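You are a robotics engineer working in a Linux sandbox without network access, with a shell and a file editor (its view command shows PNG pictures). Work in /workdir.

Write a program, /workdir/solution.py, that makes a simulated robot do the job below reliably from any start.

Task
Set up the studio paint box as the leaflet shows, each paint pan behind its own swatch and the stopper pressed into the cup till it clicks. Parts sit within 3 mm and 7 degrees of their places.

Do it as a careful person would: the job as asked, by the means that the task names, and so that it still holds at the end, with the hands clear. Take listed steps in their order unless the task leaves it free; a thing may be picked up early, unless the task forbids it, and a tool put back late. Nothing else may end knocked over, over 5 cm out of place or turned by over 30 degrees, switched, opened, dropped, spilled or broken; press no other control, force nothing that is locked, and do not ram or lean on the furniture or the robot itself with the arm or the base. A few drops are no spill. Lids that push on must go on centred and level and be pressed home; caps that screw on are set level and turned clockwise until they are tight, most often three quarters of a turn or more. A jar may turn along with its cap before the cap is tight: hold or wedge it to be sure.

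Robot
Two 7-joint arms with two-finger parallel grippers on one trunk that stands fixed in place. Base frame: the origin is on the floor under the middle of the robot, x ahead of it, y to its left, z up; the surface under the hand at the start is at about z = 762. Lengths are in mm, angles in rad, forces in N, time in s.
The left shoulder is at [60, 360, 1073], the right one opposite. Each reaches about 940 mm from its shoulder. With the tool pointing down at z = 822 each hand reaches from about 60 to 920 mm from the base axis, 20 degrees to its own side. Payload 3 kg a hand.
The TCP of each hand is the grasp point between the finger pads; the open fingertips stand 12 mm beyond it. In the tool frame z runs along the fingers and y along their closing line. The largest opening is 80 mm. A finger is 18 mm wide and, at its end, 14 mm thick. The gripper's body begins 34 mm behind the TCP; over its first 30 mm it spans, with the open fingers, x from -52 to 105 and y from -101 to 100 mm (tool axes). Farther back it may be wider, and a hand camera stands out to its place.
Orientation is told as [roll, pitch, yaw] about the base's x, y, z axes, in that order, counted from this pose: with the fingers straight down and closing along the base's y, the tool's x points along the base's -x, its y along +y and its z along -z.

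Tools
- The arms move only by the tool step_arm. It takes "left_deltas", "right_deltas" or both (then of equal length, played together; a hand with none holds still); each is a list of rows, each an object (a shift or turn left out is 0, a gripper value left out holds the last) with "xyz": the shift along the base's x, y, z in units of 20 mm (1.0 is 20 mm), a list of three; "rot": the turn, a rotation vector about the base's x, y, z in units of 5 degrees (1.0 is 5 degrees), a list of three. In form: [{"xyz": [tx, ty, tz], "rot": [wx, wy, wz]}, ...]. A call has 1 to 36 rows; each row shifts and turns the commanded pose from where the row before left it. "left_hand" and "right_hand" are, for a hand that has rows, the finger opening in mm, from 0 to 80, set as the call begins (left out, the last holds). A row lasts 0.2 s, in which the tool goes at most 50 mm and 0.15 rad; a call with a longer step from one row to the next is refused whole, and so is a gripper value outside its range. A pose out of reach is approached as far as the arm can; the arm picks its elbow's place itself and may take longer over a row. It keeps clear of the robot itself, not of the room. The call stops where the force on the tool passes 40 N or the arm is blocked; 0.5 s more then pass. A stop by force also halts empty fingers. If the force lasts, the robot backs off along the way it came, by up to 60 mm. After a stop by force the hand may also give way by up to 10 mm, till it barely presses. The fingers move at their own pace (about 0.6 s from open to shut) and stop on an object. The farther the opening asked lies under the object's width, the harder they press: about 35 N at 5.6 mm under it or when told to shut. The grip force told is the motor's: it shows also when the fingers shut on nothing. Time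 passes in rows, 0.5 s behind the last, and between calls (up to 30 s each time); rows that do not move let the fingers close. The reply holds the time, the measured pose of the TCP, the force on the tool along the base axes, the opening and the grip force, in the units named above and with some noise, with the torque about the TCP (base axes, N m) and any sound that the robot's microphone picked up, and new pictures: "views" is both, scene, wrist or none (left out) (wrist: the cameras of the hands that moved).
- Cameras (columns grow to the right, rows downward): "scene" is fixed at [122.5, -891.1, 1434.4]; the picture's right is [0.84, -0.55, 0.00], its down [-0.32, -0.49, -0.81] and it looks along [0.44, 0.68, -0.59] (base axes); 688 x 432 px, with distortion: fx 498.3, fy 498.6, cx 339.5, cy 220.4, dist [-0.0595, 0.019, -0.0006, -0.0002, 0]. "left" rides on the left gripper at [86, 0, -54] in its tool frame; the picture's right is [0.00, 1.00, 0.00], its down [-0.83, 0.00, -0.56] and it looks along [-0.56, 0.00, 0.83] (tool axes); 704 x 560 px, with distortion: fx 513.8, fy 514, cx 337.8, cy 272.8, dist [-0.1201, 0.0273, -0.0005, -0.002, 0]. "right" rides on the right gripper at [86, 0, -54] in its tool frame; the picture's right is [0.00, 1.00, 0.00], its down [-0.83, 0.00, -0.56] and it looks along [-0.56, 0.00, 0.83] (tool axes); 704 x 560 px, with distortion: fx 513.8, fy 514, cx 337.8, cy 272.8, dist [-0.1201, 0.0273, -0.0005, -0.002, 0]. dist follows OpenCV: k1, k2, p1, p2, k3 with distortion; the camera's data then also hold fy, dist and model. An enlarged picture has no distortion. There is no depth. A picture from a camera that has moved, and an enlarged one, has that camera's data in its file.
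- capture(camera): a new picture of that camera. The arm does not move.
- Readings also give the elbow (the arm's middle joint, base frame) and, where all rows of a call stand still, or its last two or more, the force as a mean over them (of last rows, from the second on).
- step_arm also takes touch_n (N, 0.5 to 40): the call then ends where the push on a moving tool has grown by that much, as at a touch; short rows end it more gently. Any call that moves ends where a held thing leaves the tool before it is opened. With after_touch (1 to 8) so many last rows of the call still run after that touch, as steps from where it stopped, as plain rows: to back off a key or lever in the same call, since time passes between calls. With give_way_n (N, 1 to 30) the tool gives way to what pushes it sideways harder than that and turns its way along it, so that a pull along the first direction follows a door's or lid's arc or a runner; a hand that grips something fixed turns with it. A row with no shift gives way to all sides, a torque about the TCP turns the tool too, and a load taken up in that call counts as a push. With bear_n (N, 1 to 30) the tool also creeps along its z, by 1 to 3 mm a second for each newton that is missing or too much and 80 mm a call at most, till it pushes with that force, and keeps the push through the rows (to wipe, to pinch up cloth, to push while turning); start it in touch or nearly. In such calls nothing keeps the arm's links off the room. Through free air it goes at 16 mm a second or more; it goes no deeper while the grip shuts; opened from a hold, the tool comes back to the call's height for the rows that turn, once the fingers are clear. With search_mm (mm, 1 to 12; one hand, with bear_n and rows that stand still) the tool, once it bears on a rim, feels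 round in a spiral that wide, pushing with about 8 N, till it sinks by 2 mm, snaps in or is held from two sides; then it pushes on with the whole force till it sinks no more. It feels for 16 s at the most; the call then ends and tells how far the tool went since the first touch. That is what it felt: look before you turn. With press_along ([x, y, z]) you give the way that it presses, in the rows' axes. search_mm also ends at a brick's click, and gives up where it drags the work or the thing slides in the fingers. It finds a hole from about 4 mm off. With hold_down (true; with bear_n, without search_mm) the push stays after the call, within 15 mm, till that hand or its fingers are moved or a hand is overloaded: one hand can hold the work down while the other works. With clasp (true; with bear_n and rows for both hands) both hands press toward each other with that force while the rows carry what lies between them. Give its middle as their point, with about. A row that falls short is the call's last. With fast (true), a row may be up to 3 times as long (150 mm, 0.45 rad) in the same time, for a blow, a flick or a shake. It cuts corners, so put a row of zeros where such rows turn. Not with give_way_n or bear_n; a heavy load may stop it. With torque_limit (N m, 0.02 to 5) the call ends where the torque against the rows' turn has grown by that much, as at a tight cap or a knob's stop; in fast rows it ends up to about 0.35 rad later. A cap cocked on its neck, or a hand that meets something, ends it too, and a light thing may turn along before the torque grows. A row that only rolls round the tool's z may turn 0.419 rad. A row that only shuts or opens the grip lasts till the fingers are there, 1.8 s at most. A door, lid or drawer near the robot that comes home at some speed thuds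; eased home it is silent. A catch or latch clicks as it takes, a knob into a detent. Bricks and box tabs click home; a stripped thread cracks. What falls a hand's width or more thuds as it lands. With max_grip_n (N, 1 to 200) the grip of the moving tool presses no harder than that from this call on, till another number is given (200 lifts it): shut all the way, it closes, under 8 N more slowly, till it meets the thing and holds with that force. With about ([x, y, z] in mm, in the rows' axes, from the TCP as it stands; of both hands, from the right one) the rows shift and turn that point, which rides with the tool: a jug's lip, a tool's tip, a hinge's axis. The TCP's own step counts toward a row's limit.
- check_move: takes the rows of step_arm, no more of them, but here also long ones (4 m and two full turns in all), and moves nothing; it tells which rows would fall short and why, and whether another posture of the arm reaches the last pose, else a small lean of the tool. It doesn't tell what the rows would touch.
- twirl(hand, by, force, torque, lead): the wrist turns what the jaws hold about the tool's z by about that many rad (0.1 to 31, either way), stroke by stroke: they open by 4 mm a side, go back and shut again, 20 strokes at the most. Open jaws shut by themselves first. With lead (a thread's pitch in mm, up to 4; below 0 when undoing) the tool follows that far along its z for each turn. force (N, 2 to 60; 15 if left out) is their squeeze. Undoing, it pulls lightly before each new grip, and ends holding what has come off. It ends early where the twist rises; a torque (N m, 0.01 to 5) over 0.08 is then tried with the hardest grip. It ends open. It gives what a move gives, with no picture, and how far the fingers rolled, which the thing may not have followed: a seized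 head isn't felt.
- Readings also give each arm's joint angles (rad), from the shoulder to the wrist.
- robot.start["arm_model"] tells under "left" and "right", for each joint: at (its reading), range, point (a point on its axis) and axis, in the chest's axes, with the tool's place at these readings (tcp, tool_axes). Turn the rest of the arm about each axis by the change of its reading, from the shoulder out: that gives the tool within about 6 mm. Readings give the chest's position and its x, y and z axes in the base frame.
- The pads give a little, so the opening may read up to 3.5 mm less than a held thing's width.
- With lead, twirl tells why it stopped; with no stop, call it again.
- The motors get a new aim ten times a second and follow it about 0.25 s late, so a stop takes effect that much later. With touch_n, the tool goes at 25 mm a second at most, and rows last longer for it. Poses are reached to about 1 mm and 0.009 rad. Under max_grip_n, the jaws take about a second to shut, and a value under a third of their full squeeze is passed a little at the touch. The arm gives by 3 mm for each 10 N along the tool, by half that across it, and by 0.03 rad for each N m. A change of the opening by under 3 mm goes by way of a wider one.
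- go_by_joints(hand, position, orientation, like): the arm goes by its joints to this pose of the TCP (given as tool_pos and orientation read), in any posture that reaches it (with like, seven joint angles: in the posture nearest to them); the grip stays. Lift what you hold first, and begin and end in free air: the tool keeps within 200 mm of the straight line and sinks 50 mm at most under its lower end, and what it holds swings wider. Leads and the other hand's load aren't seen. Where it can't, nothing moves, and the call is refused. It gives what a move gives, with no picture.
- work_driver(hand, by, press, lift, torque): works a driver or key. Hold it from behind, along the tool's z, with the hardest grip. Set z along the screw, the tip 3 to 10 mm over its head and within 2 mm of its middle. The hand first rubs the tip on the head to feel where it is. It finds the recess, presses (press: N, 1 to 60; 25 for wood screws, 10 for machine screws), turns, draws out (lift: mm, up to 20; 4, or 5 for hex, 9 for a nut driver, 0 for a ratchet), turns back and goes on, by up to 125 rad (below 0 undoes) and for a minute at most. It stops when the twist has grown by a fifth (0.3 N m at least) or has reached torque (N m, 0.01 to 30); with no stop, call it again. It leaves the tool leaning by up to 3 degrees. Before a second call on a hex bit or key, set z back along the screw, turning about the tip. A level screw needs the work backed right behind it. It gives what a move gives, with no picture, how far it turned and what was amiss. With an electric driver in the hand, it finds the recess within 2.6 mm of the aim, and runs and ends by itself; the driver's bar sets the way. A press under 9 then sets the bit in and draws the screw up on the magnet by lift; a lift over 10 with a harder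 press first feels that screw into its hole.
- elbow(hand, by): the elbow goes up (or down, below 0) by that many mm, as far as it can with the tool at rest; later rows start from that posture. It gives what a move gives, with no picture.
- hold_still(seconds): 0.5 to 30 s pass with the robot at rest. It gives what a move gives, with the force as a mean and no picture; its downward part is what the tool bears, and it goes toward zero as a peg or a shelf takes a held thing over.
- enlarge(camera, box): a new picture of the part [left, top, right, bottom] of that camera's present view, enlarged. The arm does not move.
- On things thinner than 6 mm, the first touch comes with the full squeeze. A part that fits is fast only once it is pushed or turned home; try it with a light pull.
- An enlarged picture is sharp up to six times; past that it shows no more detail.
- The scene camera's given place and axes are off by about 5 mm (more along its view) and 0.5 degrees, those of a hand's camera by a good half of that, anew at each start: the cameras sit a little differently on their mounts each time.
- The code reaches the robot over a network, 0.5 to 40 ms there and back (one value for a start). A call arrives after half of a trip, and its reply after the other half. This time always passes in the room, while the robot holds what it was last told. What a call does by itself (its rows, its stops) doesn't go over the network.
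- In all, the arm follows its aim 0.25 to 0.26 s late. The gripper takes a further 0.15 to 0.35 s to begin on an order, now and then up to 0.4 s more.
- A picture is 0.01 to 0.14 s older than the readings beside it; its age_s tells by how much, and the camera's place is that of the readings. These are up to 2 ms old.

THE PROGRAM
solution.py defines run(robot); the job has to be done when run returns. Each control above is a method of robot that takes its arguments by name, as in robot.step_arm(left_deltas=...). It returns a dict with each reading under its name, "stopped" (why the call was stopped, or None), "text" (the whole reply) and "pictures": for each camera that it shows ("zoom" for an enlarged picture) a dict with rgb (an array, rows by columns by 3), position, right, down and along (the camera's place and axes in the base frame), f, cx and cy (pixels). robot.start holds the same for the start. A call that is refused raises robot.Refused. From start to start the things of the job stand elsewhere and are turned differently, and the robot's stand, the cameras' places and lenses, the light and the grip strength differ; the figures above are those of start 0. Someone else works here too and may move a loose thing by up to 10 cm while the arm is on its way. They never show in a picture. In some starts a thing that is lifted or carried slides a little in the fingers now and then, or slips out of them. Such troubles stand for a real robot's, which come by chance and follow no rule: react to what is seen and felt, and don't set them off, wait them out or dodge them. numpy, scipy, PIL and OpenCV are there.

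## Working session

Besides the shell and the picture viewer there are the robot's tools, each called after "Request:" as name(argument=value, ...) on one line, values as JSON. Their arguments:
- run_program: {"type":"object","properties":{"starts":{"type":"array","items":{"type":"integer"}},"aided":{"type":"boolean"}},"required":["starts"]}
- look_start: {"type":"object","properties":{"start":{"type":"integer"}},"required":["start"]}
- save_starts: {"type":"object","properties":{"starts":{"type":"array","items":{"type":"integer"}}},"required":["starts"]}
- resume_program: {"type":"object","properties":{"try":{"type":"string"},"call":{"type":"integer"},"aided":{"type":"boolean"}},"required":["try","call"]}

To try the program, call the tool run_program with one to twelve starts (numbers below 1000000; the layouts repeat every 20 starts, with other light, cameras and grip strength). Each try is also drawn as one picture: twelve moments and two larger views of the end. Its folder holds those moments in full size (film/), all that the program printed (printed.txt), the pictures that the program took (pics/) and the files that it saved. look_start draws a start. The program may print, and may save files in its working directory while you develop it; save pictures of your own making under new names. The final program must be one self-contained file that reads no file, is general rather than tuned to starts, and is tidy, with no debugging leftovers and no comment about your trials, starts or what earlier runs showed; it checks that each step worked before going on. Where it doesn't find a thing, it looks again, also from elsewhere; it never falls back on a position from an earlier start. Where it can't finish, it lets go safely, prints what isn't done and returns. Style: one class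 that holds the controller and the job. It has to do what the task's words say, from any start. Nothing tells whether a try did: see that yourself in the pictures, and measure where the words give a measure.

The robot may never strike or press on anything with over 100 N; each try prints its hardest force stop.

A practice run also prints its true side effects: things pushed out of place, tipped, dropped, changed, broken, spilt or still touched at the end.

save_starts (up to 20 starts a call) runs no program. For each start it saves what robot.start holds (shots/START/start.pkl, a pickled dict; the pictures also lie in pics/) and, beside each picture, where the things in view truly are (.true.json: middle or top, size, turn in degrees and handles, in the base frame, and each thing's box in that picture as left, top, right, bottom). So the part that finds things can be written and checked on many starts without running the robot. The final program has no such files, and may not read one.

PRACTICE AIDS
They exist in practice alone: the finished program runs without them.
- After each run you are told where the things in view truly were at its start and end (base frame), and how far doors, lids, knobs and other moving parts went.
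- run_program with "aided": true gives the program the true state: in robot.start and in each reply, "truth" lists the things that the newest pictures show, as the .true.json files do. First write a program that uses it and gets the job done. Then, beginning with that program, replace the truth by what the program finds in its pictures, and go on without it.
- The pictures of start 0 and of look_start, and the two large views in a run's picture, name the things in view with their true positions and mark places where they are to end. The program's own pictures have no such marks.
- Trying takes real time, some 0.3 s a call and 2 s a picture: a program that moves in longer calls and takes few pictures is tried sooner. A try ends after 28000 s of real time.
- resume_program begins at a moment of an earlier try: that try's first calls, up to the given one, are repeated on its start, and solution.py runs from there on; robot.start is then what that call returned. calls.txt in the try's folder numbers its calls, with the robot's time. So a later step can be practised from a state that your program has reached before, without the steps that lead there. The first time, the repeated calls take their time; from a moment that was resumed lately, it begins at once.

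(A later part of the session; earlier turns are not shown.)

```bash
cd /workdir; cat src/vis.py; cat dev/dbg.py dev/lib.py dev/sh.py dev/build.sh dev/ed.py
```

```text
# ---------------------------------------------------------------- vision
# A view is a picture with its camera. An edge's contrast is 1 where it gets whiter outward,
# -1 where it gets darker outward and 0 where above all the hue changes.

def camera_of(shot):
    eye = pose(shot["position"])
    eye[:3, :3] = Rotation.from_matrix(np.transpose([shot["right"], shot["down"], shot["along"]])).as_matrix()
    return Record(rgb=cv2.GaussianBlur(shot["rgb"].astype(np.float32), (0, 0), 0.7), eye=eye,
                  focal=np.array([shot["f"], shot.get("fy", shot["f"])]), centre=np.array([shot["cx"], shot["cy"]]),
                  dist=np.array(shot.get("dist", np.zeros(5)), float))


def project(view, points, eye=None):
    """Pixel places of points of the base frame."""
    q = apply(inv(view.eye if eye is None else eye), points)
    depth = np.maximum(q[..., 2], 1.0)
    x, y = (q[..., 0] / depth).clip(-1.5, 1.5), (q[..., 1] / depth).clip(-1.5, 1.5)
    k1, k2, p1, p2, k3 = view.dist
    r = x * x + y * y
    gain = 1 + r * (k1 + r * (k2 + r * k3))
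    return np.stack([x * gain + 2 * p1 * x * y + p2 * (r + 2 * x * x),
                     y * gain + 2 * p2 * x * y + p1 * (r + 2 * y * y)], -1) * view.focal + view.centre


def sample(image, uv):
    values = cv2.remap(image, uv.reshape(-1, *uv.shape[-2:]).astype(np.float32), None, cv2.INTER_LINEAR,
                       borderMode=cv2.BORDER_REPLICATE)
    return values.reshape(uv.shape[:-1] + image.shape[2:])


def in_sight(view, uv):
    return ((uv > 5) & (uv < np.array(view.rgb.shape[1::-1]) - 6)).all(-1)


def visible(view, points, others=()):
    return in_sight(view, project(view, points)) & ~hidden(points, view.eye[:3, 3], view.fingers + list(others), 0.3)


def colours_at(view, points):
    return sample(view.rgb, project(view, points))


def colour_at(view, points):
    return np.median(colours_at(view, points), 0)


def colour_gap(a, b, brightness=0.3):
    """How unlike colours are in hue and, with some weight, in brightness."""
    a, b = a + 4, b + 4
    top_a, top_b = a.max(-1, keepdims=True), b.max(-1, keepdims=True)
    return np.hypot(norm(a / top_a - b / top_b, axis=-1), brightness * np.log(top_a / top_b)[..., 0])


def sightings(shape, view, level, count):
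    """Poses, standing at the given level, at which the top of a shape matches the picture best."""
    z = level + shape.outline[0][0, 2]
    eye, ray = view.eye[:3, 3], view.eye[:3, 2]
    depth = (z - eye[2]) / ray[2]
    ticks = np.arange(-0.85 * depth, 0.85 * depth, shape.grain)
    grid = np.dstack([*np.meshgrid(ticks, ticks), np.zeros((len(ticks),) * 2)]) + eye + depth * ray
    uv = project(view, grid)
    blur = max(0.1, 0.4 * shape.grain * view.focal[0] / depth)
    plan = sample(cv2.GaussianBlur(view.rgb, (0, 0), blur), uv)
    slope = (cv2.Sobel(plan, -1, 1, 0) + 1j * cv2.Sobel(plan, -1, 0, 1)) / 8
    field = (slope ** 2).mean(2) / ((abs(slope) ** 2).mean(2) + 2.0 ** 2) * in_sight(view, uv)
    fields = [cv2.GaussianBlur(part.astype(np.float32), (0, 0), 0.6) for part in (field.real, field.imag)]
    half = int(norm(shape.outline[0][:, :2], axis=1).max() / shape.grain) + 2
    best, best_yaw = np.zeros(field.shape), np.zeros(field.shape)
    for yaw in shape.yaws:
        points, along = (apply(pose(yaw=yaw), column) for column in shape.outline[:2])
        i, j = np.rint(points[:, :2] / shape.grain).astype(int).T + half
        kernel = np.zeros((2 * half + 1,) * 2, complex)
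        np.add.at(kernel, (j, i), (along[:, 1] - 1j * along[:, 0]) ** 2 / len(points))
        score = sum(cv2.filter2D(f, -1, k, borderType=cv2.BORDER_CONSTANT)
                    for f, k in zip(fields, (kernel.real, kernel.imag)))
        best_yaw[score > best], best = yaw, np.maximum(best, score)
    j, i = np.nonzero((best == cv2.dilate(best, np.ones((9, 9)))) & (best > 0.2))
    return [Record(pose=pose((*grid[j[k], i[k], :2], level), best_yaw[j[k], i[k]]), score=best[j[k], i[k]])
            for k in np.argsort(-best[j, i])[:count]]


def brightest_outline(shape, view, places, yaws):
    """Of some poses, the one at which a shape's marks have white within and dark without."""
    points, along, _ = (column[::10] for column in shape.marks)
    outward = np.cross(along, shape.solids[0].planes[heights(points, shape.solids[0]).min(0).argmax(), :3])
    white = cv2.GaussianBlur(view.rgb.min(2), (0, 0), 1.5)
    best = []
    for yaw in yaws:
        inner, outer = (project(view, places[:, None] + apply(pose(yaw=yaw), points + side * outward))
                        for side in (-3, 3))
        score = (np.tanh((sample(white, inner) - sample(white, outer)) / 25) * in_sight(view, outer)).mean(1)
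        best.append((score.max(), yaw, score.argmax()))
    _, yaw, k = max(best)
    return pose(places[k], yaw)


def model_edges(shape, T, view, others):
    """The visible edge points of a shape in its own frame, their directions and their contrasts."""
    edges = [shape.marks] if shape.marks else []
    for s in shape.solids if shape.silhouette is not None else []:
        q = apply(inv(view.eye) @ T, s.points)
        outermost = cv2.convexHull((q[:, :2] / q[:, 2:]).astype(np.float32), None, True, False)[:, 0]
        edges.append(marks((s.points[outermost], shape.silhouette)))
    points, along, contrast = (np.concatenate(column) for column in zip(*edges))
    keep = visible(view, apply(T, points), others)
    keep &= ~hidden(points, apply(inv(T), view.eye[:3, 3]), shape.solids, -0.25)
    return points[keep], along[keep], contrast[keep], keep.mean()


def find_edges(shape, T, view, others, reach):
    """For each visible edge point of a shape, the picture's best edge within reach mm of it."""
    points, along, contrast, share = model_edges(shape, T, view, others)
    if len(points) < 30:
        return None
    uv = project(view, apply(T, points))
    tangent = project(view, apply(T, points + 0.1 * along)) - uv
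    tangent /= norm(tangent, axis=1, keepdims=True) + 1e-9
    normal = np.c_[-tangent[:, 1], tangent[:, 0]]
    scale = view.focal[0] / np.median(apply(inv(view.eye) @ T, points)[:, 2])
    span = max(reach * scale, 1.5)
    s = np.arange(-np.ceil(span) - 2, np.ceil(span) + 2.1, 0.5)
    line = uv[:, None] + s[:, None] * normal[:, None]
    profile = np.mean([sample(view.rgb, line + k * tangent[:, None]) for k in (-1.5, 0, 1.5)], 0)
    slope, s = profile[:, 4:] - profile[:, :-4], s[2:-2]
    white = profile.min(2)
    strength = np.where(contrast[:, None] == 0, np.hypot(3 * slope.std(2), 0.4 * slope.mean(2)),
                        contrast[:, None] * (white[:, 4:] - white[:, :-4]))
    peak = (strength[:, 1:-1] >= strength[:, :-2]) & (strength[:, 1:-1] > strength[:, 2:])
    merit = np.sqrt(strength[:, 1:-1].clip(0)) * peak * np.exp(-0.5 * (s[1:-1] / span) ** 2)
    row, k = np.arange(len(uv)), merit.argmax(1) + 1
    before, top, after = (strength[row, k + i] for i in (-1, 0, 1))
    offset = s[k] + (0.25 * (before - after) / np.minimum(before - 2 * top + after, -1e-6)).clip(-0.5, 0.5)
    weight = (merit.max(1) > 0) * ((top - 2.0) / 8.0).clip(0, 1)
    return Record(points=points, uv=uv + offset[:, None] * normal, normal=normal, weight=weight,
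                  scale=scale, share=share)


def misfit(edges, T, view, eye=None):
    """How far, in mm, the shape's edge points lie from the edges found for them."""
    return ((project(view, apply(T, edges.points), eye) - edges.uv) * edges.normal).sum(1) / edges.scale


def solve(residual, weight, spread, soft, x):
    """Robust least squares; each unknown is expected within its spread of 0."""
    spread = np.asarray(spread, float)
    r = residual(x)
    J = np.array([(residual(x + step) - r) * 1e3 for step in np.diag(spread) * 1e-3]).T
    y = np.zeros(len(x))
    for _ in range(6):
        w = weight / (1 + ((r + J @ y) / soft) ** 2) / 0.5 ** 2
        y = np.linalg.solve(J.T @ (J * w[:, None]) + np.eye(len(x)), -J.T @ (w * r) - x / spread)
    return x + y * spread


def refine(shape, guess, view, others=(), reaches=(4, 2.5, 1.5, 1, 0.7, 0.6), freedom=1.0):
    """Fit a shape to the edges in a picture: its pose, the share of its edges in sight, and of those that agree."""
    x, spread = np.zeros(6), np.multiply(shape.spread, freedom)
    for reach in reaches:
        edges = find_edges(shape, guess @ nudge(x), view, others, reach)
        if edges is None:
            return Record(pose=guess, share=0.0, score=0.0)
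        x = solve(lambda x: misfit(edges, guess @ nudge(x), view), edges.weight, spread, reach / 3, x)
    T = guess @ nudge(x)
    agree = (edges.weight > 0.1) & (abs(misfit(edges, T, view)) < max(0.35, 1.2 / edges.scale))
    return Record(pose=T, share=edges.share, score=agree.mean())


# ================= development wrapper =================
import time, pickle, traceback
np.set_printoptions(suppress=True, linewidth=200, precision=1)
_refine = refine
NAMES = {id(v): k for k, v in dict(BOX=BOX, LEAFLET=LEAFLET, PAN=PAN, WHITE_PAN=WHITE_PAN, DISH=DISH, CUP=CUP, STOPPER=STOPPER, BRUSH=BRUSH).items()}
def P(T): return '(%.1f %.1f %.1f y%.1f t%.1f)' % (*T[:3, 3], heading(T), angle(T[:3, 2], (0, 0, 1)))
def refine(shape, guess, view, *a, **k):
    f = _refine(shape, guess, view, *a, **k)
    if hasattr(view, 'log'): view.log.append((NAMES[id(shape)], guess, f.pose, f.score, f.share))
    return f
class Counter:
    def __init__(s, robot): s._r = robot; s.n = 0; s.start = robot.start; s.Refused = robot.Refused
    def __getattr__(s, k):
        f = getattr(s._r, k)
        def g(**kw):
            s.n += 1
            return f(**kw)
        return g
class Dev(PaintBoxJob):
    def __init__(s, robot):
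        s.ul = []; s.views = []; s.t0 = time.time(); super().__init__(Counter(robot))
    def say(s, *a): print('[%d t%.0f r%.0f]' % (s.robot.n, s.reply['time'], time.time() - s.t0), *a)
    def step(s, rows, opening=None, **o):
        try: return super().step(rows, opening, **o)
        finally:
            r = s.reply; extra = {k: v for k, v in r.items() if 'sound' in k or 'heard' in k or 'microphone' in k}
            if (r['stopped'] and 'as much as was asked' not in r['stopped']) or extra or 'bear_n' in o:
                s.say('   step:', (r['stopped'] or '')[:70], extra, P(s.tool @ DOWN), r[s.arm.name + '_contact_force'], s.opening)
    def picture(s, of=None):
        v = super().picture(of); v.log = []; s.last = v
        s.views.append(dict(n=s.robot.n, arm=s.arm.name, zoom=of is not None, eye=v.eye, mounted=v.mounted, tool=s.tool, opening=s.opening, log=v.log, box=s.box, drift=s.arm.drift, white=s.arm.white,
                            parts={p.name: p.pose for p in s.parts}))
        return v
    def best(s):
        l = max(s.last.log, key=lambda l: l[3], default=None)
        return 'none' if l is None else 'fit %s s%.2f v%.2f n%d moved %s' % (P(l[2]), l[3], l[4], len(s.last.log), gap(l[1], l[2])[:3])
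    def see_box(s, v):
        b = s.box; ok = super().see_box(v); s.say('  box', s.arm.name, ok, s.best()); return ok
    def find_leaflet(s):
        try: super().find_leaflet()
        finally: s.say('leaflet', s.best())
    def calibrate(s):
        super().calibrate(); s.say('calibrated', s.arm.name, s.arm.fix[:3, 3].round(2).tolist(), gap(pose(), s.arm.fix)[3:] * 1e3, 'bias', s.arm.bias, P(s.box), 'white', s.arm.white, 'tints', [(s.arm.tints[p.name] * 100).astype(int).tolist() for p in s.pans])
    def unlikeness(s, part, colours, brightness=0.3):
        u = super().unlikeness(part, colours, brightness); s.ul.append((round(float(np.mean(u)), 2), part.name.split()[0])); return u
    def recognise(s, shape, guess, others):
        s.ul = []; f = super().recognise(shape, guess, others); v = s.last
        s.say('  see', NAMES[id(shape)], f.part and f.part.name, P(f.pose), 's%.2f/%.2f v%.2f' % (v.log[0][3], v.log[1][3], v.log[0][4]), gap(guess, f.pose)[:3], sorted(s.ul)[:2]); return f
    def measure_in_fingers(s, part):
        h = part.hold
        try: super().measure_in_fingers(part)
        finally: s.say('  in fingers', s.best(), 'slid', apply(part.hold @ inv(h), (0, 0, 8)) - (0, 0, 8), np.degrees(gap(h, part.hold)[3:]), 'w', s.opening)
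    def scan(s):
        s.say('scan', s.arm.name, P(s.tool @ DOWN)); super().scan(); s.say('  missing', [p.name for p in s.parts if p.pose is None])
    def plan(s, part, aside=False):
        t = time.time(); p = super().plan(part, aside)
        s.say('  plan', part.name, None if p is None else '%s w%d open %d/%d cost %.1f pick %s put %s %s' % (p.pick.arm.name, p.pick.grip.width, p.pick.opening, p.put.opening, p.cost, P(p.pick.tool @ DOWN), P(p.put.tool @ DOWN), 'RELAY' if p.spot is not None else ''), '%.1fs' % (time.time() - t)); return p
    def lower(s, part, T):
        r = super().lower(part, T); s.say('  lowered', part.name, 'short %.1f' % r, gap(T, part.pose)[:2], s.reply['stopped'] is not None, s.reply[s.arm.name + '_contact_force']); return r
    def settle(s, goal, within):
        n = s.robot.n; super().settle(goal, within); e = gap(s.tool, goal)
        if s.robot.n - n > 3: s.say('  settle', s.robot.n - n, e[:3], np.degrees(e[3:]))
    def sits_right(s, part):
        ok = super().sits_right(part); s.say('  SEAT', part.name, ok, apply(inv(s.box), part.pose[:3, 3]) - part.seat[:3, 3]); return ok
    def bring_home(s, part):
        if not part.home: s.say('==', part.name)
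        if STOP == part.name: raise Mishap('dev stop')
        super().bring_home(part)
def run(robot):
    job = Dev(robot)
    try: job.run()
    except Exception: traceback.print_exc(); print(traceback.format_exc())
    job.say('end'); pickle.dump(job.views, open('views.pkl', 'wb'))
import sys,time,json,pickle,glob; sys.path.insert(0,'/workdir/dev')
exec(''.join(open(f'/workdir/src/{n}.py').read() for n in ('geo','vis','shapes','job')))
from v import load,sheet,gam
np.set_printoptions(suppress=True,linewidth=200,precision=2)
def rundir(r):
    a,_,b=str(r).partition('.'); return sorted(glob.glob(f'/workdir/runs/{int(a):03d}_start'+(b or '*')))[0]
_V={}
def metas(r):
    if r not in _V: _V[r]={m['n']:m for m in pickle.load(open(rundir(r)+'/views.pkl','rb'))}
    return _V[r]
def getview(r,n):
    m=metas(r)[n]; F=sorted((f for f in glob.glob(f'{rundir(r)}/pics/*.png') if int(f.split('/')[-1].split('_')[0])>0),key=lambda f:int(f.split('/')[-1].split('_')[0])); f=F[list(metas(r)).index(n)]
    j=json.load(open(f[:-3]+'json')); j['rgb']=cv2.imread(f)[...,::-1].copy()
    v=camera_of(j); v.raw=j['rgb']; v.eye=m['eye']; v.mounted=m['mounted']; v.fingers=moved(fingers(round(m['opening'])),m['tool']); v.m=m; return v
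def around(v,but=None):
    m=v.m; S=[] if m['box'] is None else moved(BOX.solids,m['box'])
    for p in parts_in_order():
        if m['parts'][p.name] is not None and p.name!=but: S+=moved(p.shape.solids,m['parts'][p.name])
    return S
def draw(view,items,g=.7,title=''):
    im=np.ascontiguousarray(gam(view.raw,g)[::-1,::-1]); H,W=im.shape[:2]
    for it in items:
        shape,T=it[:2]
        P,_,c,_=model_edges(shape,T,view,[])
        if len(P)==0: continue
        uv=[W-1,H-1]-project(view,apply(T,P))
        for (u,v),k in zip(uv,c): cv2.circle(im,(int(round(u*16)),int(round(v*16))),12,(255,0,0) if k<=0 else (255,255,0),-1,cv2.LINE_AA,4)
        if len(it)>2: cv2.putText(im,it[2],(max(0,int(uv[:,0].min())),max(12,int(uv[:,1].min())-2)),0,.45,(0,255,255),1,cv2.LINE_AA)
    cv2.putText(im,title,(5,H-8),0,.6,(0,255,0),2,cv2.LINE_AA)
    return im
def Pz(T): return '(%.1f %.1f %.1f y%.1f t%.1f)' % (*T[:3, 3], heading(T), angle(T[:3, 2], (0, 0, 1)))
# sh.py cols run:n[:k] ...   k = index of logged fit, 'a' all over .5, '-' none; default best
from lib import *
ims=[]
for a in sys.argv[2:]:
    r,n,*k=a.split(':'); v=getview(r,int(n)); L=v.m['log']
    L=[] if k==['-'] or not L else [l for l in L if l[3]>.5] if k==['a'] else [L[int(k[0])]] if k else [max(L,key=lambda l:l[3])]
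    ims.append(draw(v,[(globals()[l[0]],l[2],'%s %.2f'%(l[0][:3],l[3])) for l in L],title=a))
sheet(ims,int(sys.argv[1]),'/workdir/dev/out/a.png',(704,560))
#!/bin/bash
cd /workdir; cat src/geo.py src/vis.py src/shapes.py src/job.py > solution.py
if [ "$1" != final ]; then cat dev/dbg.py >> solution.py; echo "STOP = '$1'" >> solution.py; [ -n "$2" ] && cat $2 >> solution.py; fi
python3 -c "import solution"
V='/workdir/src/vis.py';S='/workdir/src/shapes.py';J='/workdir/src/job.py';G='/workdir/src/geo.py';D='/workdir/dev/dbg.py'
def sub(f,a,b):
    s=open(f).read(); assert s.count(a)==1,(f,s.count(a),a); open(f,'w').write(s.replace(a,b))
def between(f,a,b,new):
    s=open(f).read(); assert s.count(a)==1,(f,s.count(a),a); i=s.index(a); j=s.index(b,i+len(a)) if b else len(s); open(f,'w').write(s[:i]+new+s[j:])
```

```bash
cd /workdir/runs; for s in 2 3 4 5 7 13 14 16; do echo "=== $s"; grep -n -E "Trying|Cannot|step:|RELAY|end$|settle|Not done|set up" 008_start$s/printed.txt | cut -c1-220 | head -40; done
```

```text
=== 2
58:[89 t135 r301]   settle 4 [-0.5  0.5 -0.1] [-0.2  0.5 -0.2]
77:[131 t196 r403]   settle 4 [0.2 0.1 0. ] [ 0.   0.  -0.1]
141:[259 t392 r714]   settle 4 [0.4 0.5 0.3] [-0.1  0.  -0.2]
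151:[279 t422 r750]   settle 4 [-0.7 -0.  -0.2] [ 0.3 -0.3 -0.3]
185:Trying again: the stopper is not where it was
194:[360 t550 r944]    step: stopped in row 10 (right hand): the force on the tool changed by as mu {'heard': 'snap'} (629.6 -226.9 833.6 y61.1 t1.9) [0.4, -0.4, 0.5] 15.1
196:[361 t552 r948]    step:  {} (630.2 -227.3 833.4 y61.0 t1.8) [-4.9, -2.2, 14.5] 15.1
239:The paint box is set up.
240:[401 t599 r1030] end
=== 3
120:[226 t320 r665]   settle 4 [-0.4 -0.6  1.3] [-0.4 -0.  -0.2]
127:Trying again: the brown pan is not where it was
139:[259 t366 r734]   settle 4 [ 0.1 -0.2  0. ] [-0.5  0.   0.4]
163:[302 t430 r824]   plan stopper right w16 open 28/28 cost 3.6 pick (714.5 -558.9 792.7 y30.0 t0.0) put (495.4 -388.6 783.9 y45.0 t0.0) RELAY 9.5s
165:[305 t445 r843]   plan stopper right w16 open 28/28 cost 3.6 pick (714.4 -559.0 793.6 y30.0 t0.0) put (495.4 -388.6 783.9 y45.0 t0.0) RELAY 8.4s
171:[321 t477 r891]   plan cup right w42 open 54/54 cost 3.2 pick (702.0 -482.6 804.9 y30.0 t0.0) put (495.4 -288.6 794.4 y60.0 t0.0) RELAY 12.6s
173:[323 t488 r913]   plan cup right w42 open 54/54 cost 3.2 pick (701.9 -483.1 804.9 y30.0 t0.0) put (495.4 -288.6 794.4 y60.0 t0.0) RELAY 11.2s
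179:[337 t520 r969]   plan stopper right w16 open 28/28 cost 1.5 pick (496.1 -388.6 783.6 y45.2 t0.0) put (495.4 -388.6 783.9 y45.0 t0.0) RELAY 12.7s
181:[339 t531 r987]   plan stopper right w16 open 28/28 cost 1.5 pick (496.1 -388.6 783.8 y45.2 t0.0) put (495.4 -388.6 783.9 y45.0 t0.0) RELAY 10.4s
187:[356 t562 r1040]   plan stopper right w16 open 28/28 cost 1.5 pick (493.8 -389.1 783.7 y44.7 t0.0) put (495.4 -388.6 783.9 y45.0 t0.0) RELAY 16.5s
189:[358 t573 r1056]   plan stopper right w16 open 28/28 cost 1.5 pick (493.8 -389.2 783.7 y44.7 t0.0) put (495.4 -388.6 783.9 y45.0 t0.0) RELAY 7.5s
195:[372 t601 r1101]   plan stopper right w16 open 28/28 cost 1.5 pick (496.9 -387.7 783.6 y45.0 t0.0) put (495.4 -388.6 783.9 y45.0 t0.0) RELAY 10.5s
197:[374 t612 r1116]   plan stopper right w16 open 28/28 cost 1.5 pick (496.7 -388.0 783.9 y45.0 t0.0) put (495.4 -388.6 783.9 y45.0 t0.0) RELAY 7.4s
203:[391 t642 r1159]   plan stopper right w16 open 28/28 cost 1.5 pick (495.3 -389.5 783.9 y45.1 t0.0) put (495.4 -388.6 783.9 y45.0 t0.0) RELAY 7.7s
205:[393 t650 r1175]   plan stopper right w16 open 28/28 cost 1.5 pick (495.3 -389.6 783.8 y45.1 t0.0) put (495.4 -388.6 783.9 y45.0 t0.0) RELAY 8.7s
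211:[407 t679 r1215]   plan stopper right w16 open 28/28 cost 1.5 pick (494.0 -389.5 783.7 y45.1 t0.0) put (495.4 -388.6 783.9 y45.0 t0.0) RELAY 8.3s
213:[409 t689 r1237]   plan stopper right w16 open 28/28 cost 1.5 pick (494.0 -389.7 783.9 y45.1 t0.0) put (495.4 -388.6 783.9 y45.0 t0.0) RELAY 11.7s
219:[423 t721 r1293]   plan stopper right w16 open 28/28 cost 1.5 pick (496.2 -388.6 783.7 y45.2 t0.0) put (495.4 -388.6 783.9 y45.0 t0.0) RELAY 9.9s
221:[425 t732 r1320]   plan stopper right w16 open 28/28 cost 1.5 pick (496.2 -388.8 783.8 y45.2 t0.0) put (495.4 -388.6 783.9 y45.0 t0.0) RELAY 11.1s
223:[438 t760 r1368]   settle 4 [0.1 0.8 1. ] [ 0.1  0.5 -0.3]
227:Cannot go on: the dish cannot be put in its place
228:Not done: dish, cup, stopper, brush
229:[444 t769 r1383] end
=== 4
48:[76 t113 r263]   settle 4 [ 0.1 -0.9 -0.4] [-0.  -0.1  0.1]
100:Trying again: the teal pan is not where it was
109:[197 t281 r588]   settle 4 [-0.2 -1.1  0.4] [ 0.1 -0.1 -0.1]
131:[244 t343 r707]   settle 4 [-0.1  0.5 -0.4] [-0.1 -0.1 -0.2]
154:[285 t398 r780]   plan white pan left w38 open 50/50 cost 4.7 pick (725.4 124.3 791.9 y-88.8 t0.0) put (515.6 -34.1 781.7 y-91.4 t0.0) RELAY 2.4s
156:[288 t408 r791]   plan white pan left w38 open 50/50 cost 4.7 pick (725.7 124.1 792.4 y-88.9 t0.0) put (515.6 -34.1 781.7 y-91.4 t0.0) RELAY 3.2s
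166:[320 t457 r848]   settle 4 [-0.6 -0.5  0.4] [ 0.1 -0.4  0.2]
185:[360 t516 r951]   settle 4 [ 0.4 -1.6 -0.2] [0.3 0.  0.1]
195:[380 t547 r995]    step: stopped in row 10 (right hand): the force on the tool changed by as mu {'heard': 'snap'} (717.1 -336.6 833.2 y43.6 t0.5) [-0.5, -1.0, 0.1] 15.2
197:[381 t549 r998]    step:  {} (717.7 -336.4 832.8 y43.7 t0.7) [-2.4, 0.8, 13.6] 15.2
203:[386 t556 r1018]   plan brush left w9 open 21/21 cost 15.0 pick (786.6 54.4 787.9 y-90.4 t0.0) put (565.4 -21.6 772.5 y-91.4 t0.0) RELAY 8.5s
205:[389 t571 r1045]   plan brush left w9 open 21/21 cost 15.0 pick (785.2 54.0 788.4 y-89.9 t0.0) put (565.4 -21.6 772.5 y-91.4 t0.0) RELAY 15.7s
249:The paint box is set up.
250:[443 t640 r1155] end
=== 5
73:[124 t182 r392]   plan pink pan left w38 open 50/50 cost 5.4 pick (709.4 174.5 791.4 y-95.1 t0.0) put (565.2 18.0 781.7 y-91.1 t0.0) RELAY 3.3s
75:[127 t192 r407]   plan pink pan left w38 open 50/50 cost 5.4 pick (709.3 174.0 791.7 y-95.1 t0.0) put (565.2 18.0 781.7 y-91.1 t0.0) RELAY 3.7s
76:[134 t207 r427]    step: stopped in row 10 (left hand): the held thing left the tool; the comma {} (563.5 16.9 834.0 y-91.2 t0.4) [-0.3, 0.0, 0.0] 0.0
77:Trying again: the pink pan slipped out of the fingers
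99:[178 t276 r554]   plan blue pan left w38 open 50/50 cost 6.3 pick (775.3 120.3 791.8 y-93.2 t0.0) put (563.7 -32.2 781.7 y-91.0 t0.0) RELAY 2.7s
101:[181 t285 r569]   plan blue pan left w38 open 50/50 cost 6.3 pick (775.4 120.1 791.8 y-93.2 t0.0) put (563.7 -32.2 781.7 y-91.0 t0.0) RELAY 3.3s
102:Trying again: the blue pan slipped out of the fingers
103:[188 t298 r588]    step: stopped in row 2 (left hand): the held thing left the tool; the comman {} (775.7 119.8 847.8 y-93.3 t0.2) [-0.3, -0.1, 0.8] 0.0
107:[191 t301 r609]   plan blue pan left w38 open 50/50 cost 6.3 pick (773.9 121.0 791.6 y-93.5 t0.0) put (563.7 -32.2 781.7 y-91.0 t0.0) RELAY 4.5s
109:[193 t313 r621]   plan blue pan left w38 open 50/50 cost 6.3 pick (773.8 120.8 791.7 y-93.4 t0.0) put (563.7 -32.2 781.7 y-91.0 t0.0) RELAY 2.6s
141:[257 t412 r740]   plan beige pan left w38 open 50/50 cost 5.4 pick (775.0 66.3 792.0 y-86.2 t0.0) put (563.9 -31.9 781.7 y-91.1 t0.0) RELAY 2.3s
143:[260 t421 r750]   plan beige pan left w38 open 50/50 cost 5.5 pick (775.6 66.0 791.9 y-86.2 t0.0) put (563.9 -31.9 781.7 y-91.1 t0.0) RELAY 2.6s
166:[309 t494 r841]   plan black pan left w38 open 50/50 cost 4.5 pick (709.2 120.4 791.5 y-88.1 t0.0) put (564.1 -32.0 781.7 y-91.1 t0.0) RELAY 3.9s
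168:[312 t504 r857]   plan black pan left w38 open 50/50 cost 4.5 pick (709.1 120.1 791.7 y-88.1 t0.0) put (564.1 -32.0 781.7 y-91.1 t0.0) RELAY 6.0s
182:[346 t558 r929]   plan white pan left w38 open 50/50 cost 5.6 pick (775.3 174.3 792.0 y-89.0 t0.0) put (564.0 -32.0 781.7 y-91.1 t0.0) RELAY 7.0s
184:[349 t568 r941]   plan white pan left w38 open 50/50 cost 5.6 pick (775.4 174.2 792.1 y-89.1 t0.0) put (564.0 -32.0 781.7 y-91.1 t0.0) RELAY 3.7s
186:[362 t588 r960]   settle 4 [-0.   0.5  0.9] [-0.1 -0.5 -0.1]
225:[446 t720 r1155]    step: stopped in row 9 (right hand): the force on the tool changed by as muc {'heard': 'snap'} (767.8 -284.4 834.0 y44.0 t2.2) [0.9, 0.9, 0.8] 15.4
227:[447 t722 r1158]    step:  {} (768.4 -284.7 833.2 y44.0 t2.1) [-4.9, 0.6, 15.6] 15.4
231:[450 t726 r1169]   plan brush left w9 open 21/21 cost 17.2 pick (834.3 104.0 788.8 y-90.2 t12.0) put (564.2 -17.9 772.5 y-91.1 t0.0) RELAY 4.8s
233:[453 t738 r1187]   plan brush left w9 open 21/21 cost 17.2 pick (834.0 103.6 789.4 y-90.1 t12.0) put (564.2 -17.9 772.5 y-91.1 t0.0) RELAY 4.7s
241:[474 t777 r1246]    step: stopped in row 1 (right hand): the force on the tool passed its limit  {} (562.5 -16.7 772.3 y89.0 t0.5) [-1.1, -0.6, 3.6] 15.7
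242:Trying again: the brush is not between the fingers
285:The paint box is set up.
286:[513 t819 r1351] end
=== 7
48:[75 t113 r263]   settle 4 [-0.5 -0.1 -0.2] [ 0.2  0.1 -0. ]
71:[114 t168 r371]   plan pink pan left w38 open 50/50 cost 4.5 pick (659.4 173.7 790.9 y-95.0 t0.0) put (569.5 -3.9 781.4 y-88.8 t0.0) RELAY 5.1s
73:[117 t179 r389]   plan pink pan left w38 open 50/50 cost 4.5 pick (659.0 174.0 791.2 y-95.0 t0.0) put (569.5 -3.9 781.4 y-88.8 t0.0) RELAY 4.4s
83:[147 t228 r473]   settle 4 [-0.  -0.1 -0.1] [-0.  -0.3 -0. ]
97:[169 t260 r535]   plan blue pan left w38 open 50/50 cost 5.2 pick (725.4 119.7 791.2 y-93.0 t0.0) put (569.5 -3.9 781.4 y-88.8 t0.0) RELAY 3.8s
99:[172 t270 r555]   plan blue pan left w38 open 50/50 cost 5.2 pick (724.9 120.0 791.7 y-93.0 t0.0) put (569.5 -3.9 781.4 y-88.8 t0.0) RELAY 3.5s
118:[220 t340 r684]   settle 4 [-0.4  0.1 -0.4] [ 0.3 -0.1  0.1]
159:[290 t440 r820]   plan white pan left w38 open 50/50 cost 4.7 pick (725.3 173.7 791.7 y-88.9 t0.0) put (519.3 -4.7 781.4 y-88.8 t0.0) RELAY 3.8s
161:[293 t450 r831]   plan white pan left w38 open 50/50 cost 4.7 pick (725.0 173.8 791.7 y-88.9 t0.0) put (519.3 -4.7 781.4 y-88.8 t0.0) RELAY 2.4s
189:[360 t558 r988]   settle 4 [-0.8  0.5 -0.2] [-0.3 -0.1  0.3]
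199:[378 t585 r1024]    step: stopped in row 10 (right hand): the force on the tool changed by as mu {'heard': 'snap'} (734.7 -297.5 833.3 y45.9 t2.1) [1.0, 0.2, 0.4] 15.2
201:[379 t587 r1027]    step:  {} (735.2 -297.7 832.8 y45.9 t1.8) [-2.7, -0.2, 14.8] 15.2
205:[382 t591 r1047]   plan brush left w9 open 21/21 cost 15.5 pick (786.1 103.6 788.6 y-90.1 t0.0) put (569.0 9.7 772.2 y-88.8 t0.0) RELAY 13.9s
207:[385 t605 r1066]   plan brush left w9 open 21/21 cost 15.4 pick (785.1 103.2 789.7 y-90.0 t0.0) put (569.0 9.7 772.2 y-88.8 t0.0) RELAY 7.9s
251:The paint box is set up.
252:[435 t672 r1174] end
=== 13
48:[75 t112 r254]   settle 4 [-0.3 -0.1 -0.3] [ 0.1  0.2 -0.4]
67:[116 t166 r351]   settle 4 [-0.4  0.4  0.5] [ 0.4 -0.  -0.1]
138:[243 t356 r681]    step: stopped in row 8 (right hand): the held thing left the tool; the comma {} (615.7 -156.6 835.7 y90.7 t0.3) [-0.6, -1.0, 0.1] 0.1
139:Trying again: the black pan slipped out of the fingers
161:[279 t412 r758]   plan dish right w64 open 69/76 cost 15.3 pick (699.9 -505.8 793.3 y-0.2 t15.0) put (524.3 -440.0 784.0 y-0.2 t15.0) RELAY 2.6s
186:[329 t496 r881]    step: stopped in row 10 (right hand): the force on the tool changed by as mu {'heard': 'snap'} (686.6 -387.1 837.8 y45.0 t1.4) [-0.4, -0.9, 0.3] 14.5
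188:[330 t498 r885]    step:  {} (686.8 -387.2 837.4 y45.0 t1.1) [-3.8, -1.5, 17.4] 14.5
231:The paint box is set up.
232:[367 t537 r960] end
=== 14
69:[123 t175 r357]   settle 4 [-0.7 -0.6  0.3] [ 0.  -0.6  0.1]
74:[127 t182 r371]   plan pink pan left w38 open 50/50 cost 4.5 pick (659.5 174.5 791.9 y-95.0 t0.0) put (530.2 5.2 781.7 y-92.3 t0.0) RELAY 3.2s
76:[130 t192 r385]   plan pink pan left w38 open 50/50 cost 4.5 pick (659.3 173.6 791.9 y-95.1 t0.0) put (530.2 5.2 781.7 y-92.3 t0.0) RELAY 2.8s
99:[182 t272 r526]   plan blue pan left w38 open 50/50 cost 5.2 pick (725.6 120.4 791.8 y-93.0 t0.0) put (580.0 3.1 781.7 y-92.3 t0.0) RELAY 3.7s
101:[185 t283 r543]   plan blue pan left w38 open 50/50 cost 5.2 pick (725.3 119.8 791.8 y-93.0 t0.0) put (580.0 3.1 781.7 y-92.3 t0.0) RELAY 3.3s
120:[237 t360 r664]   settle 4 [0.9 0.3 0.2] [0.1 0.1 0.1]
141:[277 t424 r736]   settle 4 [ 0.3 -0.3 -0.3] [-0.1 -0.2 -0. ]
164:[316 t477 r805]   plan white pan left w38 open 50/50 cost 4.7 pick (725.5 174.5 792.3 y-88.9 t0.0) put (528.1 -44.7 781.7 y-92.3 t0.0) RELAY 2.4s
166:[319 t486 r816]   plan white pan left w38 open 50/50 cost 4.6 pick (725.2 173.9 792.2 y-89.1 t0.0) put (528.1 -44.7 781.7 y-92.3 t0.0) RELAY 3.3s
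176:[353 t537 r880]   settle 4 [ 0.3  0.9 -1.4] [ 0.   0.1 -0.3]
182:[357 t544 r905]   plan stopper right w16 open 28/28 cost 4.1 pick (752.5 -551.4 792.8 y30.0 t0.0) put (564.0 -396.5 785.2 y42.7 t0.0) RELAY 15.8s
184:[359 t559 r931]   plan stopper right w16 open 28/28 cost 4.1 pick (752.0 -550.9 794.0 y30.0 t0.0) put (564.0 -396.5 785.2 y42.7 t0.0) RELAY 16.4s
190:[375 t594 r974]   plan cup right w42 open 54/54 cost 3.9 pick (752.0 -483.1 805.1 y30.0 t0.0) put (568.0 -296.6 795.7 y57.7 t0.0) RELAY 13.2s
192:[377 t606 r1003]   plan cup right w42 open 54/54 cost 3.9 pick (752.2 -482.8 805.2 y30.0 t0.0) put (568.0 -296.6 795.7 y57.7 t0.0) RELAY 20.3s
194:[390 t637 r1036]   settle 4 [ 0.1 -0.4 -0.3] [-0.  -0.1 -0.2]
199:[395 t644 r1057]   plan stopper right w16 open 28/28 cost 1.9 pick (563.1 -396.6 784.3 y42.7 t0.0) put (564.0 -396.5 785.2 y42.7 t0.0) RELAY 11.1s
201:[397 t656 r1073]   plan stopper right w16 open 28/28 cost 1.9 pick (563.2 -396.4 784.2 y42.7 t0.0) put (564.0 -396.5 785.2 y42.7 t0.0) RELAY 6.9s
203:[409 t678 r1096]   settle 4 [-0.4 -0.3  1.1] [-0.4 -0.2  0.3]
208:[414 t685 r1114]   plan stopper right w16 open 28/28 cost 1.9 pick (565.7 -396.5 783.8 y42.5 t0.0) put (564.0 -396.5 785.2 y42.7 t0.0) RELAY 7.8s
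210:[416 t693 r1128]   plan stopper right w16 open 28/28 cost 1.9 pick (565.6 -396.6 784.0 y42.5 t0.0) put (564.0 -396.5 785.2 y42.7 t0.0) RELAY 7.3s
216:[431 t723 r1169]   plan stopper right w16 open 28/28 cost 1.9 pick (563.9 -394.9 784.0 y42.5 t0.0) put (564.0 -396.5 785.2 y42.7 t0.0) RELAY 8.8s
218:[433 t733 r1188]   plan stopper right w16 open 28/28 cost 1.9 pick (563.9 -395.3 784.4 y42.5 t0.0) put (564.0 -396.5 785.2 y42.7 t0.0) RELAY 9.9s
224:[447 t764 r1243]   plan stopper right w16 open 28/28 cost 1.9 pick (564.1 -395.8 784.2 y42.8 t0.0) put (564.0 -396.5 785.2 y42.7 t0.0) RELAY 11.0s
226:[449 t776 r1268]   plan stopper right w16 open 28/28 cost 1.9 pick (564.0 -395.6 784.1 y42.8 t0.0) put (564.0 -396.5 785.2 y42.7 t0.0) RELAY 11.0s
228:[463 t804 r1313]   settle 4 [ 0.5  0.2 -0.5] [ 0.   0.1 -0.1]
233:[468 t812 r1333]   plan stopper right w16 open 28/28 cost 1.9 pick (565.9 -396.3 784.0 y42.9 t0.0) put (564.0 -396.5 785.2 y42.7 t0.0) RELAY 8.0s
235:[470 t822 r1351]   plan stopper right w16 open 28/28 cost 1.9 pick (565.7 -396.7 783.9 y42.9 t0.0) put (564.0 -396.5 785.2 y42.7 t0.0) RELAY 6.3s
237:[482 t844 r1382]   settle 4 [-1.2 -0.9  0.5] [ 0.3 -0.2 -0.3]
242:[487 t852 r1403]   plan stopper right w16 open 28/28 cost 1.9 pick (564.6 -395.8 784.0 y42.9 t0.0) put (564.0 -396.5 785.2 y42.7 t0.0) RELAY 6.0s
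244:[489 t859 r1419]   plan stopper right w16 open 28/28 cost 1.9 pick (564.5 -395.8 783.9 y42.9 t0.0) put (564.0 -396.5 785.2 y42.7 t0.0) RELAY 6.3s
249:Cannot go on: the dish cannot be put in its place
250:Not done: dish, cup, stopper, brush
251:[506 t890 r1466] end
=== 16
57:[94 t142 r317]   settle 4 [ 0.1 -0.3  0.5] [0.2 0.1 0.5]
67:[116 t175 r373]   settle 4 [0.5 0.4 0.2] [ 0.2  0.3 -0.2]
90:[160 t244 r500]   plan blue pan left w26 open 38/38 cost 3.5 pick (568.4 164.1 790.8 y-94.6 t0.0) put (417.3 1.4 781.3 y-58.8 t0.0) RELAY 4.8s
92:[163 t256 r521]   plan blue pan left w26 open 38/38 cost 3.5 pick (568.6 163.3 791.1 y-94.7 t0.0) put (417.3 1.4 781.3 y-58.8 t0.0) RELAY 5.9s
94:[176 t278 r555]   settle 4 [ 0.4 -0.5 -0.3] [ 0.   0.3 -0. ]
118:Trying again: the green pan is not where it was
125:[231 t377 r716]    step: stopped in row 17 (right hand): the held thing left the tool; the comm {} (512.4 -63.8 833.5 y91.3 t0.2) [-0.6, -0.1, -0.3] 0.0
126:Trying again: the green pan slipped out of the fingers
234:Cannot go on: the green pan cannot be put in its place
235:Not done: green pan, beige pan, brown pan, black pan, white pan, dish, cup, stopper, brush
236:[344 t550 r1092] end
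```

```bash
cd /workdir/runs; sed -n 112,160p 008_start16/printed.txt | cut -c1-190; echo; sed -n 228,252p 008_start5/printed.txt | cut -c1-220; ls 008_start16 008_start16/film
```

```text
[213 t337 r665]   lowered teal pan short -0.1 [ 0.8 -0.7] False [-1.3, 0.9, 4.2]
[216 t341 r672]   see PAN teal pan (512.8 -31.7 777.8 y-178.8 t0.1) s1.00/1.00 v0.80 [-0.   0.3  0.4] [(0.03, 'teal'), (0.64, 'blue')]
[216 t341 r672]   SEAT teal pan True [0.4 0.8 0.4]
[216 t341 r672] == green pan
[217 t342 r674]   plan green pan right w38 open 50/50 cost 0.5 pick (509.4 -449.5 791.2 y88.8 t0.0) put (512.7 -62.3 799.0 y91.3 t0.2)  0.4s
[220 t350 r683]   see PAN None (509.4 -446.9 771.9 y-1.0 t0.0) s0.00/0.00 v1.00 [0.  2.6 2.4] []
Trying again: the green pan is not where it was
[222 t355 r687] scan right (488.2 -444.5 1009.0 y-11.5 t19.3)
[224 t355 r699]   see PAN green pan (511.6 -509.7 769.5 y2.8 t0.0) s1.00/1.00 v1.00 [ 1.6 -0.9 -2.1] [(0.07, 'green'), (0.64, 'beige')]
[224 t355 r699]   missing []
[224 t355 r700]   plan green pan right w38 open 50/50 cost 0.7 pick (511.6 -509.7 791.2 y92.8 t0.0) put (512.7 -62.3 799.0 y91.3 t0.2)  0.3s
[226 t365 r704]   see PAN green pan (511.5 -509.6 770.1 y2.8 t0.0) s1.00/1.00 v1.00 [-0.   0.1  0.6] [(0.07, 'green'), (0.53, 'beige')]
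[226 t365 r705]   plan green pan right w38 open 50/50 cost 0.7 pick (511.5 -509.6 791.8 y92.8 t0.0) put (512.7 -62.3 799.0 y91.3 t0.2)  0.5s
[231 t377 r716]    step: stopped in row 17 (right hand): the held thing left the tool; the comm {} (512.4 -63.8 833.5 y91.3 t0.2) [-0.6, -0.1, -0.3] 0.0
Trying again: the green pan slipped out of the fingers
[233 t381 r719] scan right (494.3 -76.8 1010.4 y33.0 t19.3)
[235 t381 r729]   see WHITE_PAN white pan (505.9 -124.0 809.5 y1.8 t8.2) s0.66/0.72 v1.00 [-9.6  0.5 37.9] [(0.08, 'white'), (0.44, 'beige')]
[236 t381 r731]   see DISH None (579.7 -106.3 771.6 y90.0 t0.0) s0.00/0.00 v0.00 [0. 0. 0.] []
[237 t381 r733]   see PAN None (504.7 -175.8 806.6 y1.2 t0.0) s0.44/0.45 v1.00 [-9.6  9.8 35. ] []
[238 t381 r735]   see DISH None (574.8 -78.8 776.6 y92.0 t0.0) s0.53/0.39 v0.63 [-4.9 -3.1  5. ] []
[238 t381 r735]   missing ['green pan']
[239 t388 r736] scan right (411.4 -159.9 1008.8 y30.0 t18.9)
[241 t388 r746]   see WHITE_PAN None (517.7 -122.0 771.6 y6.0 t0.0) s0.00/0.00 v0.00 [0. 0. 0.] []
[242 t388 r748]   see PAN None (491.2 -186.4 804.1 y1.5 t9.1) s0.29/0.50 v0.90 [-20.5   1.6  32.5] []
[243 t388 r750]   see PAN beige pan (507.2 -98.5 773.7 y1.1 t0.0) s0.64/0.64 v0.48 [-2.1 -0.5  2.1] [(0.26, 'beige'), (0.28, 'white')]
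[243 t388 r750]   missing ['green pan']
[244 t394 r751] scan right (580.3 -154.5 1008.4 y21.3 t19.6)
[246 t394 r761]   see WHITE_PAN None (513.2 -122.0 771.6 y0.0 t0.0) s0.00/0.00 v0.00 [0. 0. 0.] []
[247 t394 r763]   see WHITE_PAN None (513.2 -65.6 771.6 y0.0 t0.0) s0.00/0.00 v0.00 [0. 0. 0.] []
[248 t394 r764]   see WHITE_PAN None (513.2 -95.6 771.6 y0.0 t0.0) s0.00/0.00 v0.00 [0. 0. 0.] []
[248 t394 r764]   missing ['green pan']
[250 t404 r768] scan left (418.0 123.7 1010.4 y-33.6 t19.0)
[252 t404 r778]   see WHITE_PAN white pan (577.7 237.9 769.3 y93.7 t0.0) s0.98/0.99 v1.00 [ 3.   0.5 -2.4] [(0.04, 'white'), (0.46, 'beige')]
[253 t404 r779]   see PAN None (506.9 -59.9 771.7 y1.3 t0.0) s0.37/0.37 v0.56 [-3.  -0.9  0.1] []
[254 t404 r781]   see CUP None (565.2 234.9 757.7 y-0.0 t0.0) s0.12/0.14 v1.00 [  9.6   4.7 -13.9] []
[255 t404 r782]   see WHITE_PAN None (617.7 235.3 774.5 y-0.1 t0.0) s0.57/0.56 v0.85 [-2.6 -2.   2.9] []
[255 t404 r782]   missing ['green pan']
[256 t411 r784] scan left (576.7 131.0 1007.9 y-23.8 t19.5)
[258 t411 r793]   see PAN None (517.2 -59.3 772.4 y1.4 t0.0) s0.34/0.34 v0.56 [ 2.  -0.3  0.8] []
[259 t411 r795]   see BRUSH None (569.2 355.4 773.7 y179.2 t0.0) s0.59/0.58 v0.81 [-2.3  0.3 -2.4] []
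[259 t411 r795]   missing ['green pan']
[260 t417 r796] scan left (685.1 135.2 1011.6 y-19.8 t19.2)
[262 t417 r806]   see BRUSH None (683.1 350.4 779.0 y-1.6 t0.0) s0.47/0.48 v0.89 [-2.4 -1.   2.9] []
[263 t417 r807]   see BRUSH brush (685.7 355.1 771.2 y-2.8 t0.0) s0.64/0.65 v0.91 [ 0.8  2.5 -4.9] [(0.16, 'brush')]
[264 t417 r809]   see BRUSH None (697.8 355.7 772.3 y-4.0 t0.3) s0.35/0.39 v0.95 [ 7.2  2.5 -3.8] []
[264 t417 r809]   missing ['green pan']
[265 t423 r810] scan left (547.4 280.3 1012.6 y-9.5 t18.9)
[267 t423 r822]   see BRUSH brush (684.0 357.4 770.8 y-2.8 t0.0) s0.61/0.59 v0.95 [ 0.6  1.7 -5.3] [(0.26, 'brush')]
[268 t423 r824]   see BRUSH brush (682.3 357.0 773.0 y-2.6 t0.0) s0.61/0.63 v0.95 [-1.   1.4 -3.1] [(0.29, 'brush')]

[450 t726 r1164]   see STOPPER stopper (767.7 -283.9 807.8 y43.9 t0.5) s0.89/0.94 v0.53 [-1.  -0.1 -0.9] [(0.07, 'stopper')]
[450 t726 r1164]   SEAT stopper True [ 0.2  0.4 -0.1]
[450 t726 r1164] == brush
[450 t726 r1169]   plan brush left w9 open 21/21 cost 17.2 pick (834.3 104.0 788.8 y-90.2 t12.0) put (564.2 -17.9 772.5 y-91.1 t0.0) RELAY 4.8s
[453 t738 r1182]   see BRUSH brush (835.6 89.6 781.6 y-90.1 t0.0) s0.99/0.98 v0.95 [-0.2 -0.4  0.6] [(0.2, 'brush')]
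[453 t738 r1187]   plan brush left w9 open 21/21 cost 17.2 pick (834.0 103.6 789.4 y-90.1 t12.0) put (564.2 -17.9 772.5 y-91.1 t0.0) RELAY 4.7s
[461 t755 r1213]   in fingers fit (563.4 -31.7 780.5 y-91.4 t0.9) s1.00 v0.48 n1 moved [0.3 1.2 0.5] slid [ 1.4  0.1 -0.5] [-0.   0.7  0.1] w 7.9
[463 t759 r1220]   lowered brush short 0.5 [ 0.9 -0.3] True [0.8, 0.3, 0.2]
[466 t762 r1226]   see BRUSH brush (561.0 -30.9 763.8 y-91.3 t0.2) s0.99/0.99 v0.95 [-3.9  1.3 -1.2] [(0.18, 'brush')]
[466 t762 r1226]   SEAT brush False [-111.  -263.   -34.4]
[467 t764 r1228]   plan brush right w9 open 21/21 cost 6.7 pick (561.3 -16.9 771.8 y88.7 t0.0) put (821.6 -132.7 805.8 y88.9 t3.9)  0.4s
[470 t771 r1238]   see BRUSH brush (561.0 -30.2 763.5 y-91.1 t0.2) s0.97/0.98 v0.86 [ 0.   0.6 -0.3] [(0.09, 'brush')]
[470 t771 r1238]   plan brush right w9 open 21/21 cost 6.7 pick (561.3 -16.3 771.5 y88.9 t0.0) put (821.6 -132.7 805.8 y88.9 t3.9)  0.4s
[474 t777 r1246]    step: stopped in row 1 (right hand): the force on the tool passed its limit  {} (562.5 -16.7 772.3 y89.0 t0.5) [-1.1, -0.6, 3.6] 15.7
Trying again: the brush is not between the fingers
[477 t783 r1254] scan right (541.8 -42.6 1009.5 y33.5 t19.5)
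[479 t783 r1262]   see BRUSH brush (562.8 -30.0 763.4 y-91.0 t0.0) s0.96/0.96 v1.00 [  2.3   2.1 -13.1] [(0.13, 'brush')]
[479 t783 r1262]   missing []
[479 t783 r1262]   plan brush right w9 open 21/21 cost 6.7 pick (563.0 -16.0 771.4 y89.0 t0.0) put (821.6 -132.7 805.8 y88.9 t3.9)  0.4s
[481 t788 r1269]   see BRUSH brush (562.6 -30.2 763.8 y-91.0 t0.0) s0.97/0.97 v0.85 [-0.1 -0.2  0.4] [(0.09, 'brush')]
[481 t788 r1269]   plan brush right w9 open 21/21 cost 6.7 pick (562.9 -16.2 771.8 y89.0 t0.0) put (821.6 -132.7 805.8 y88.9 t3.9)  0.3s
[487 t798 r1289]   box right True fit (750.9 -185.6 785.2 y-91.1 t0.1) s0.97 v0.40 n1 moved [-0.3 -0.2 -0.2]
[490 t801 r1297]   in fingers fit (820.6 -147.1 811.9 y-90.8 t4.0) s1.00 v0.54 n1 moved [-0.1 -0.5  0.2] slid [0.8 0.1 0.1] [ 0.   0.8 -0.1] w 8.0
[492 t804 r1303]   lowered brush short 0.3 [0.3 0.1] False [-2.0, -0.3, 4.9]
[495 t808 r1311]   see BRUSH brush (822.3 -147.2 798.2 y-91.4 t4.0) s0.96/0.99 v0.72 [ 0.4 -0.4  0.3] [(0.09, 'brush')]
008_start16:
calls.txt
film
film.png
pics
printed.txt
solution.py
views.pkl

008_start16/film:
00_0s.png
01_27s.png
02_51s.png
03_86s.png
04_111s.png
05_140s.png
06_175s.png
07_222s.png
08_282s.png
09_369s.png
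10_461s.png
11_550s.png
```

```bash
cd /workdir/dev; python3 sh.py 2 8.16:233:- 8.16:235 8.16:239:- 8.16:244:-
```

```text
Traceback (most recent call last):
  File "/workdir/dev/sh.py", line 5, in <module>
    r,n,*k=a.split(':'); v=getview(r,int(n)); L=v.m['log']
                           ~~~~~~~^^^^^^^^^^
  File "/workdir/dev/lib.py", line 12, in getview
    m=metas(r)[n]; F=sorted((f for f in glob.glob(f'{rundir(r)}/pics/*.png') if int(f.split('/')[-1].split('_')[0])>0),key=lambda f:int(f.split('/')[-1].split('_')[0])); f=F[list(metas(r)).index(n)]
      ~~~~~~~~^^^
KeyError: 233
```

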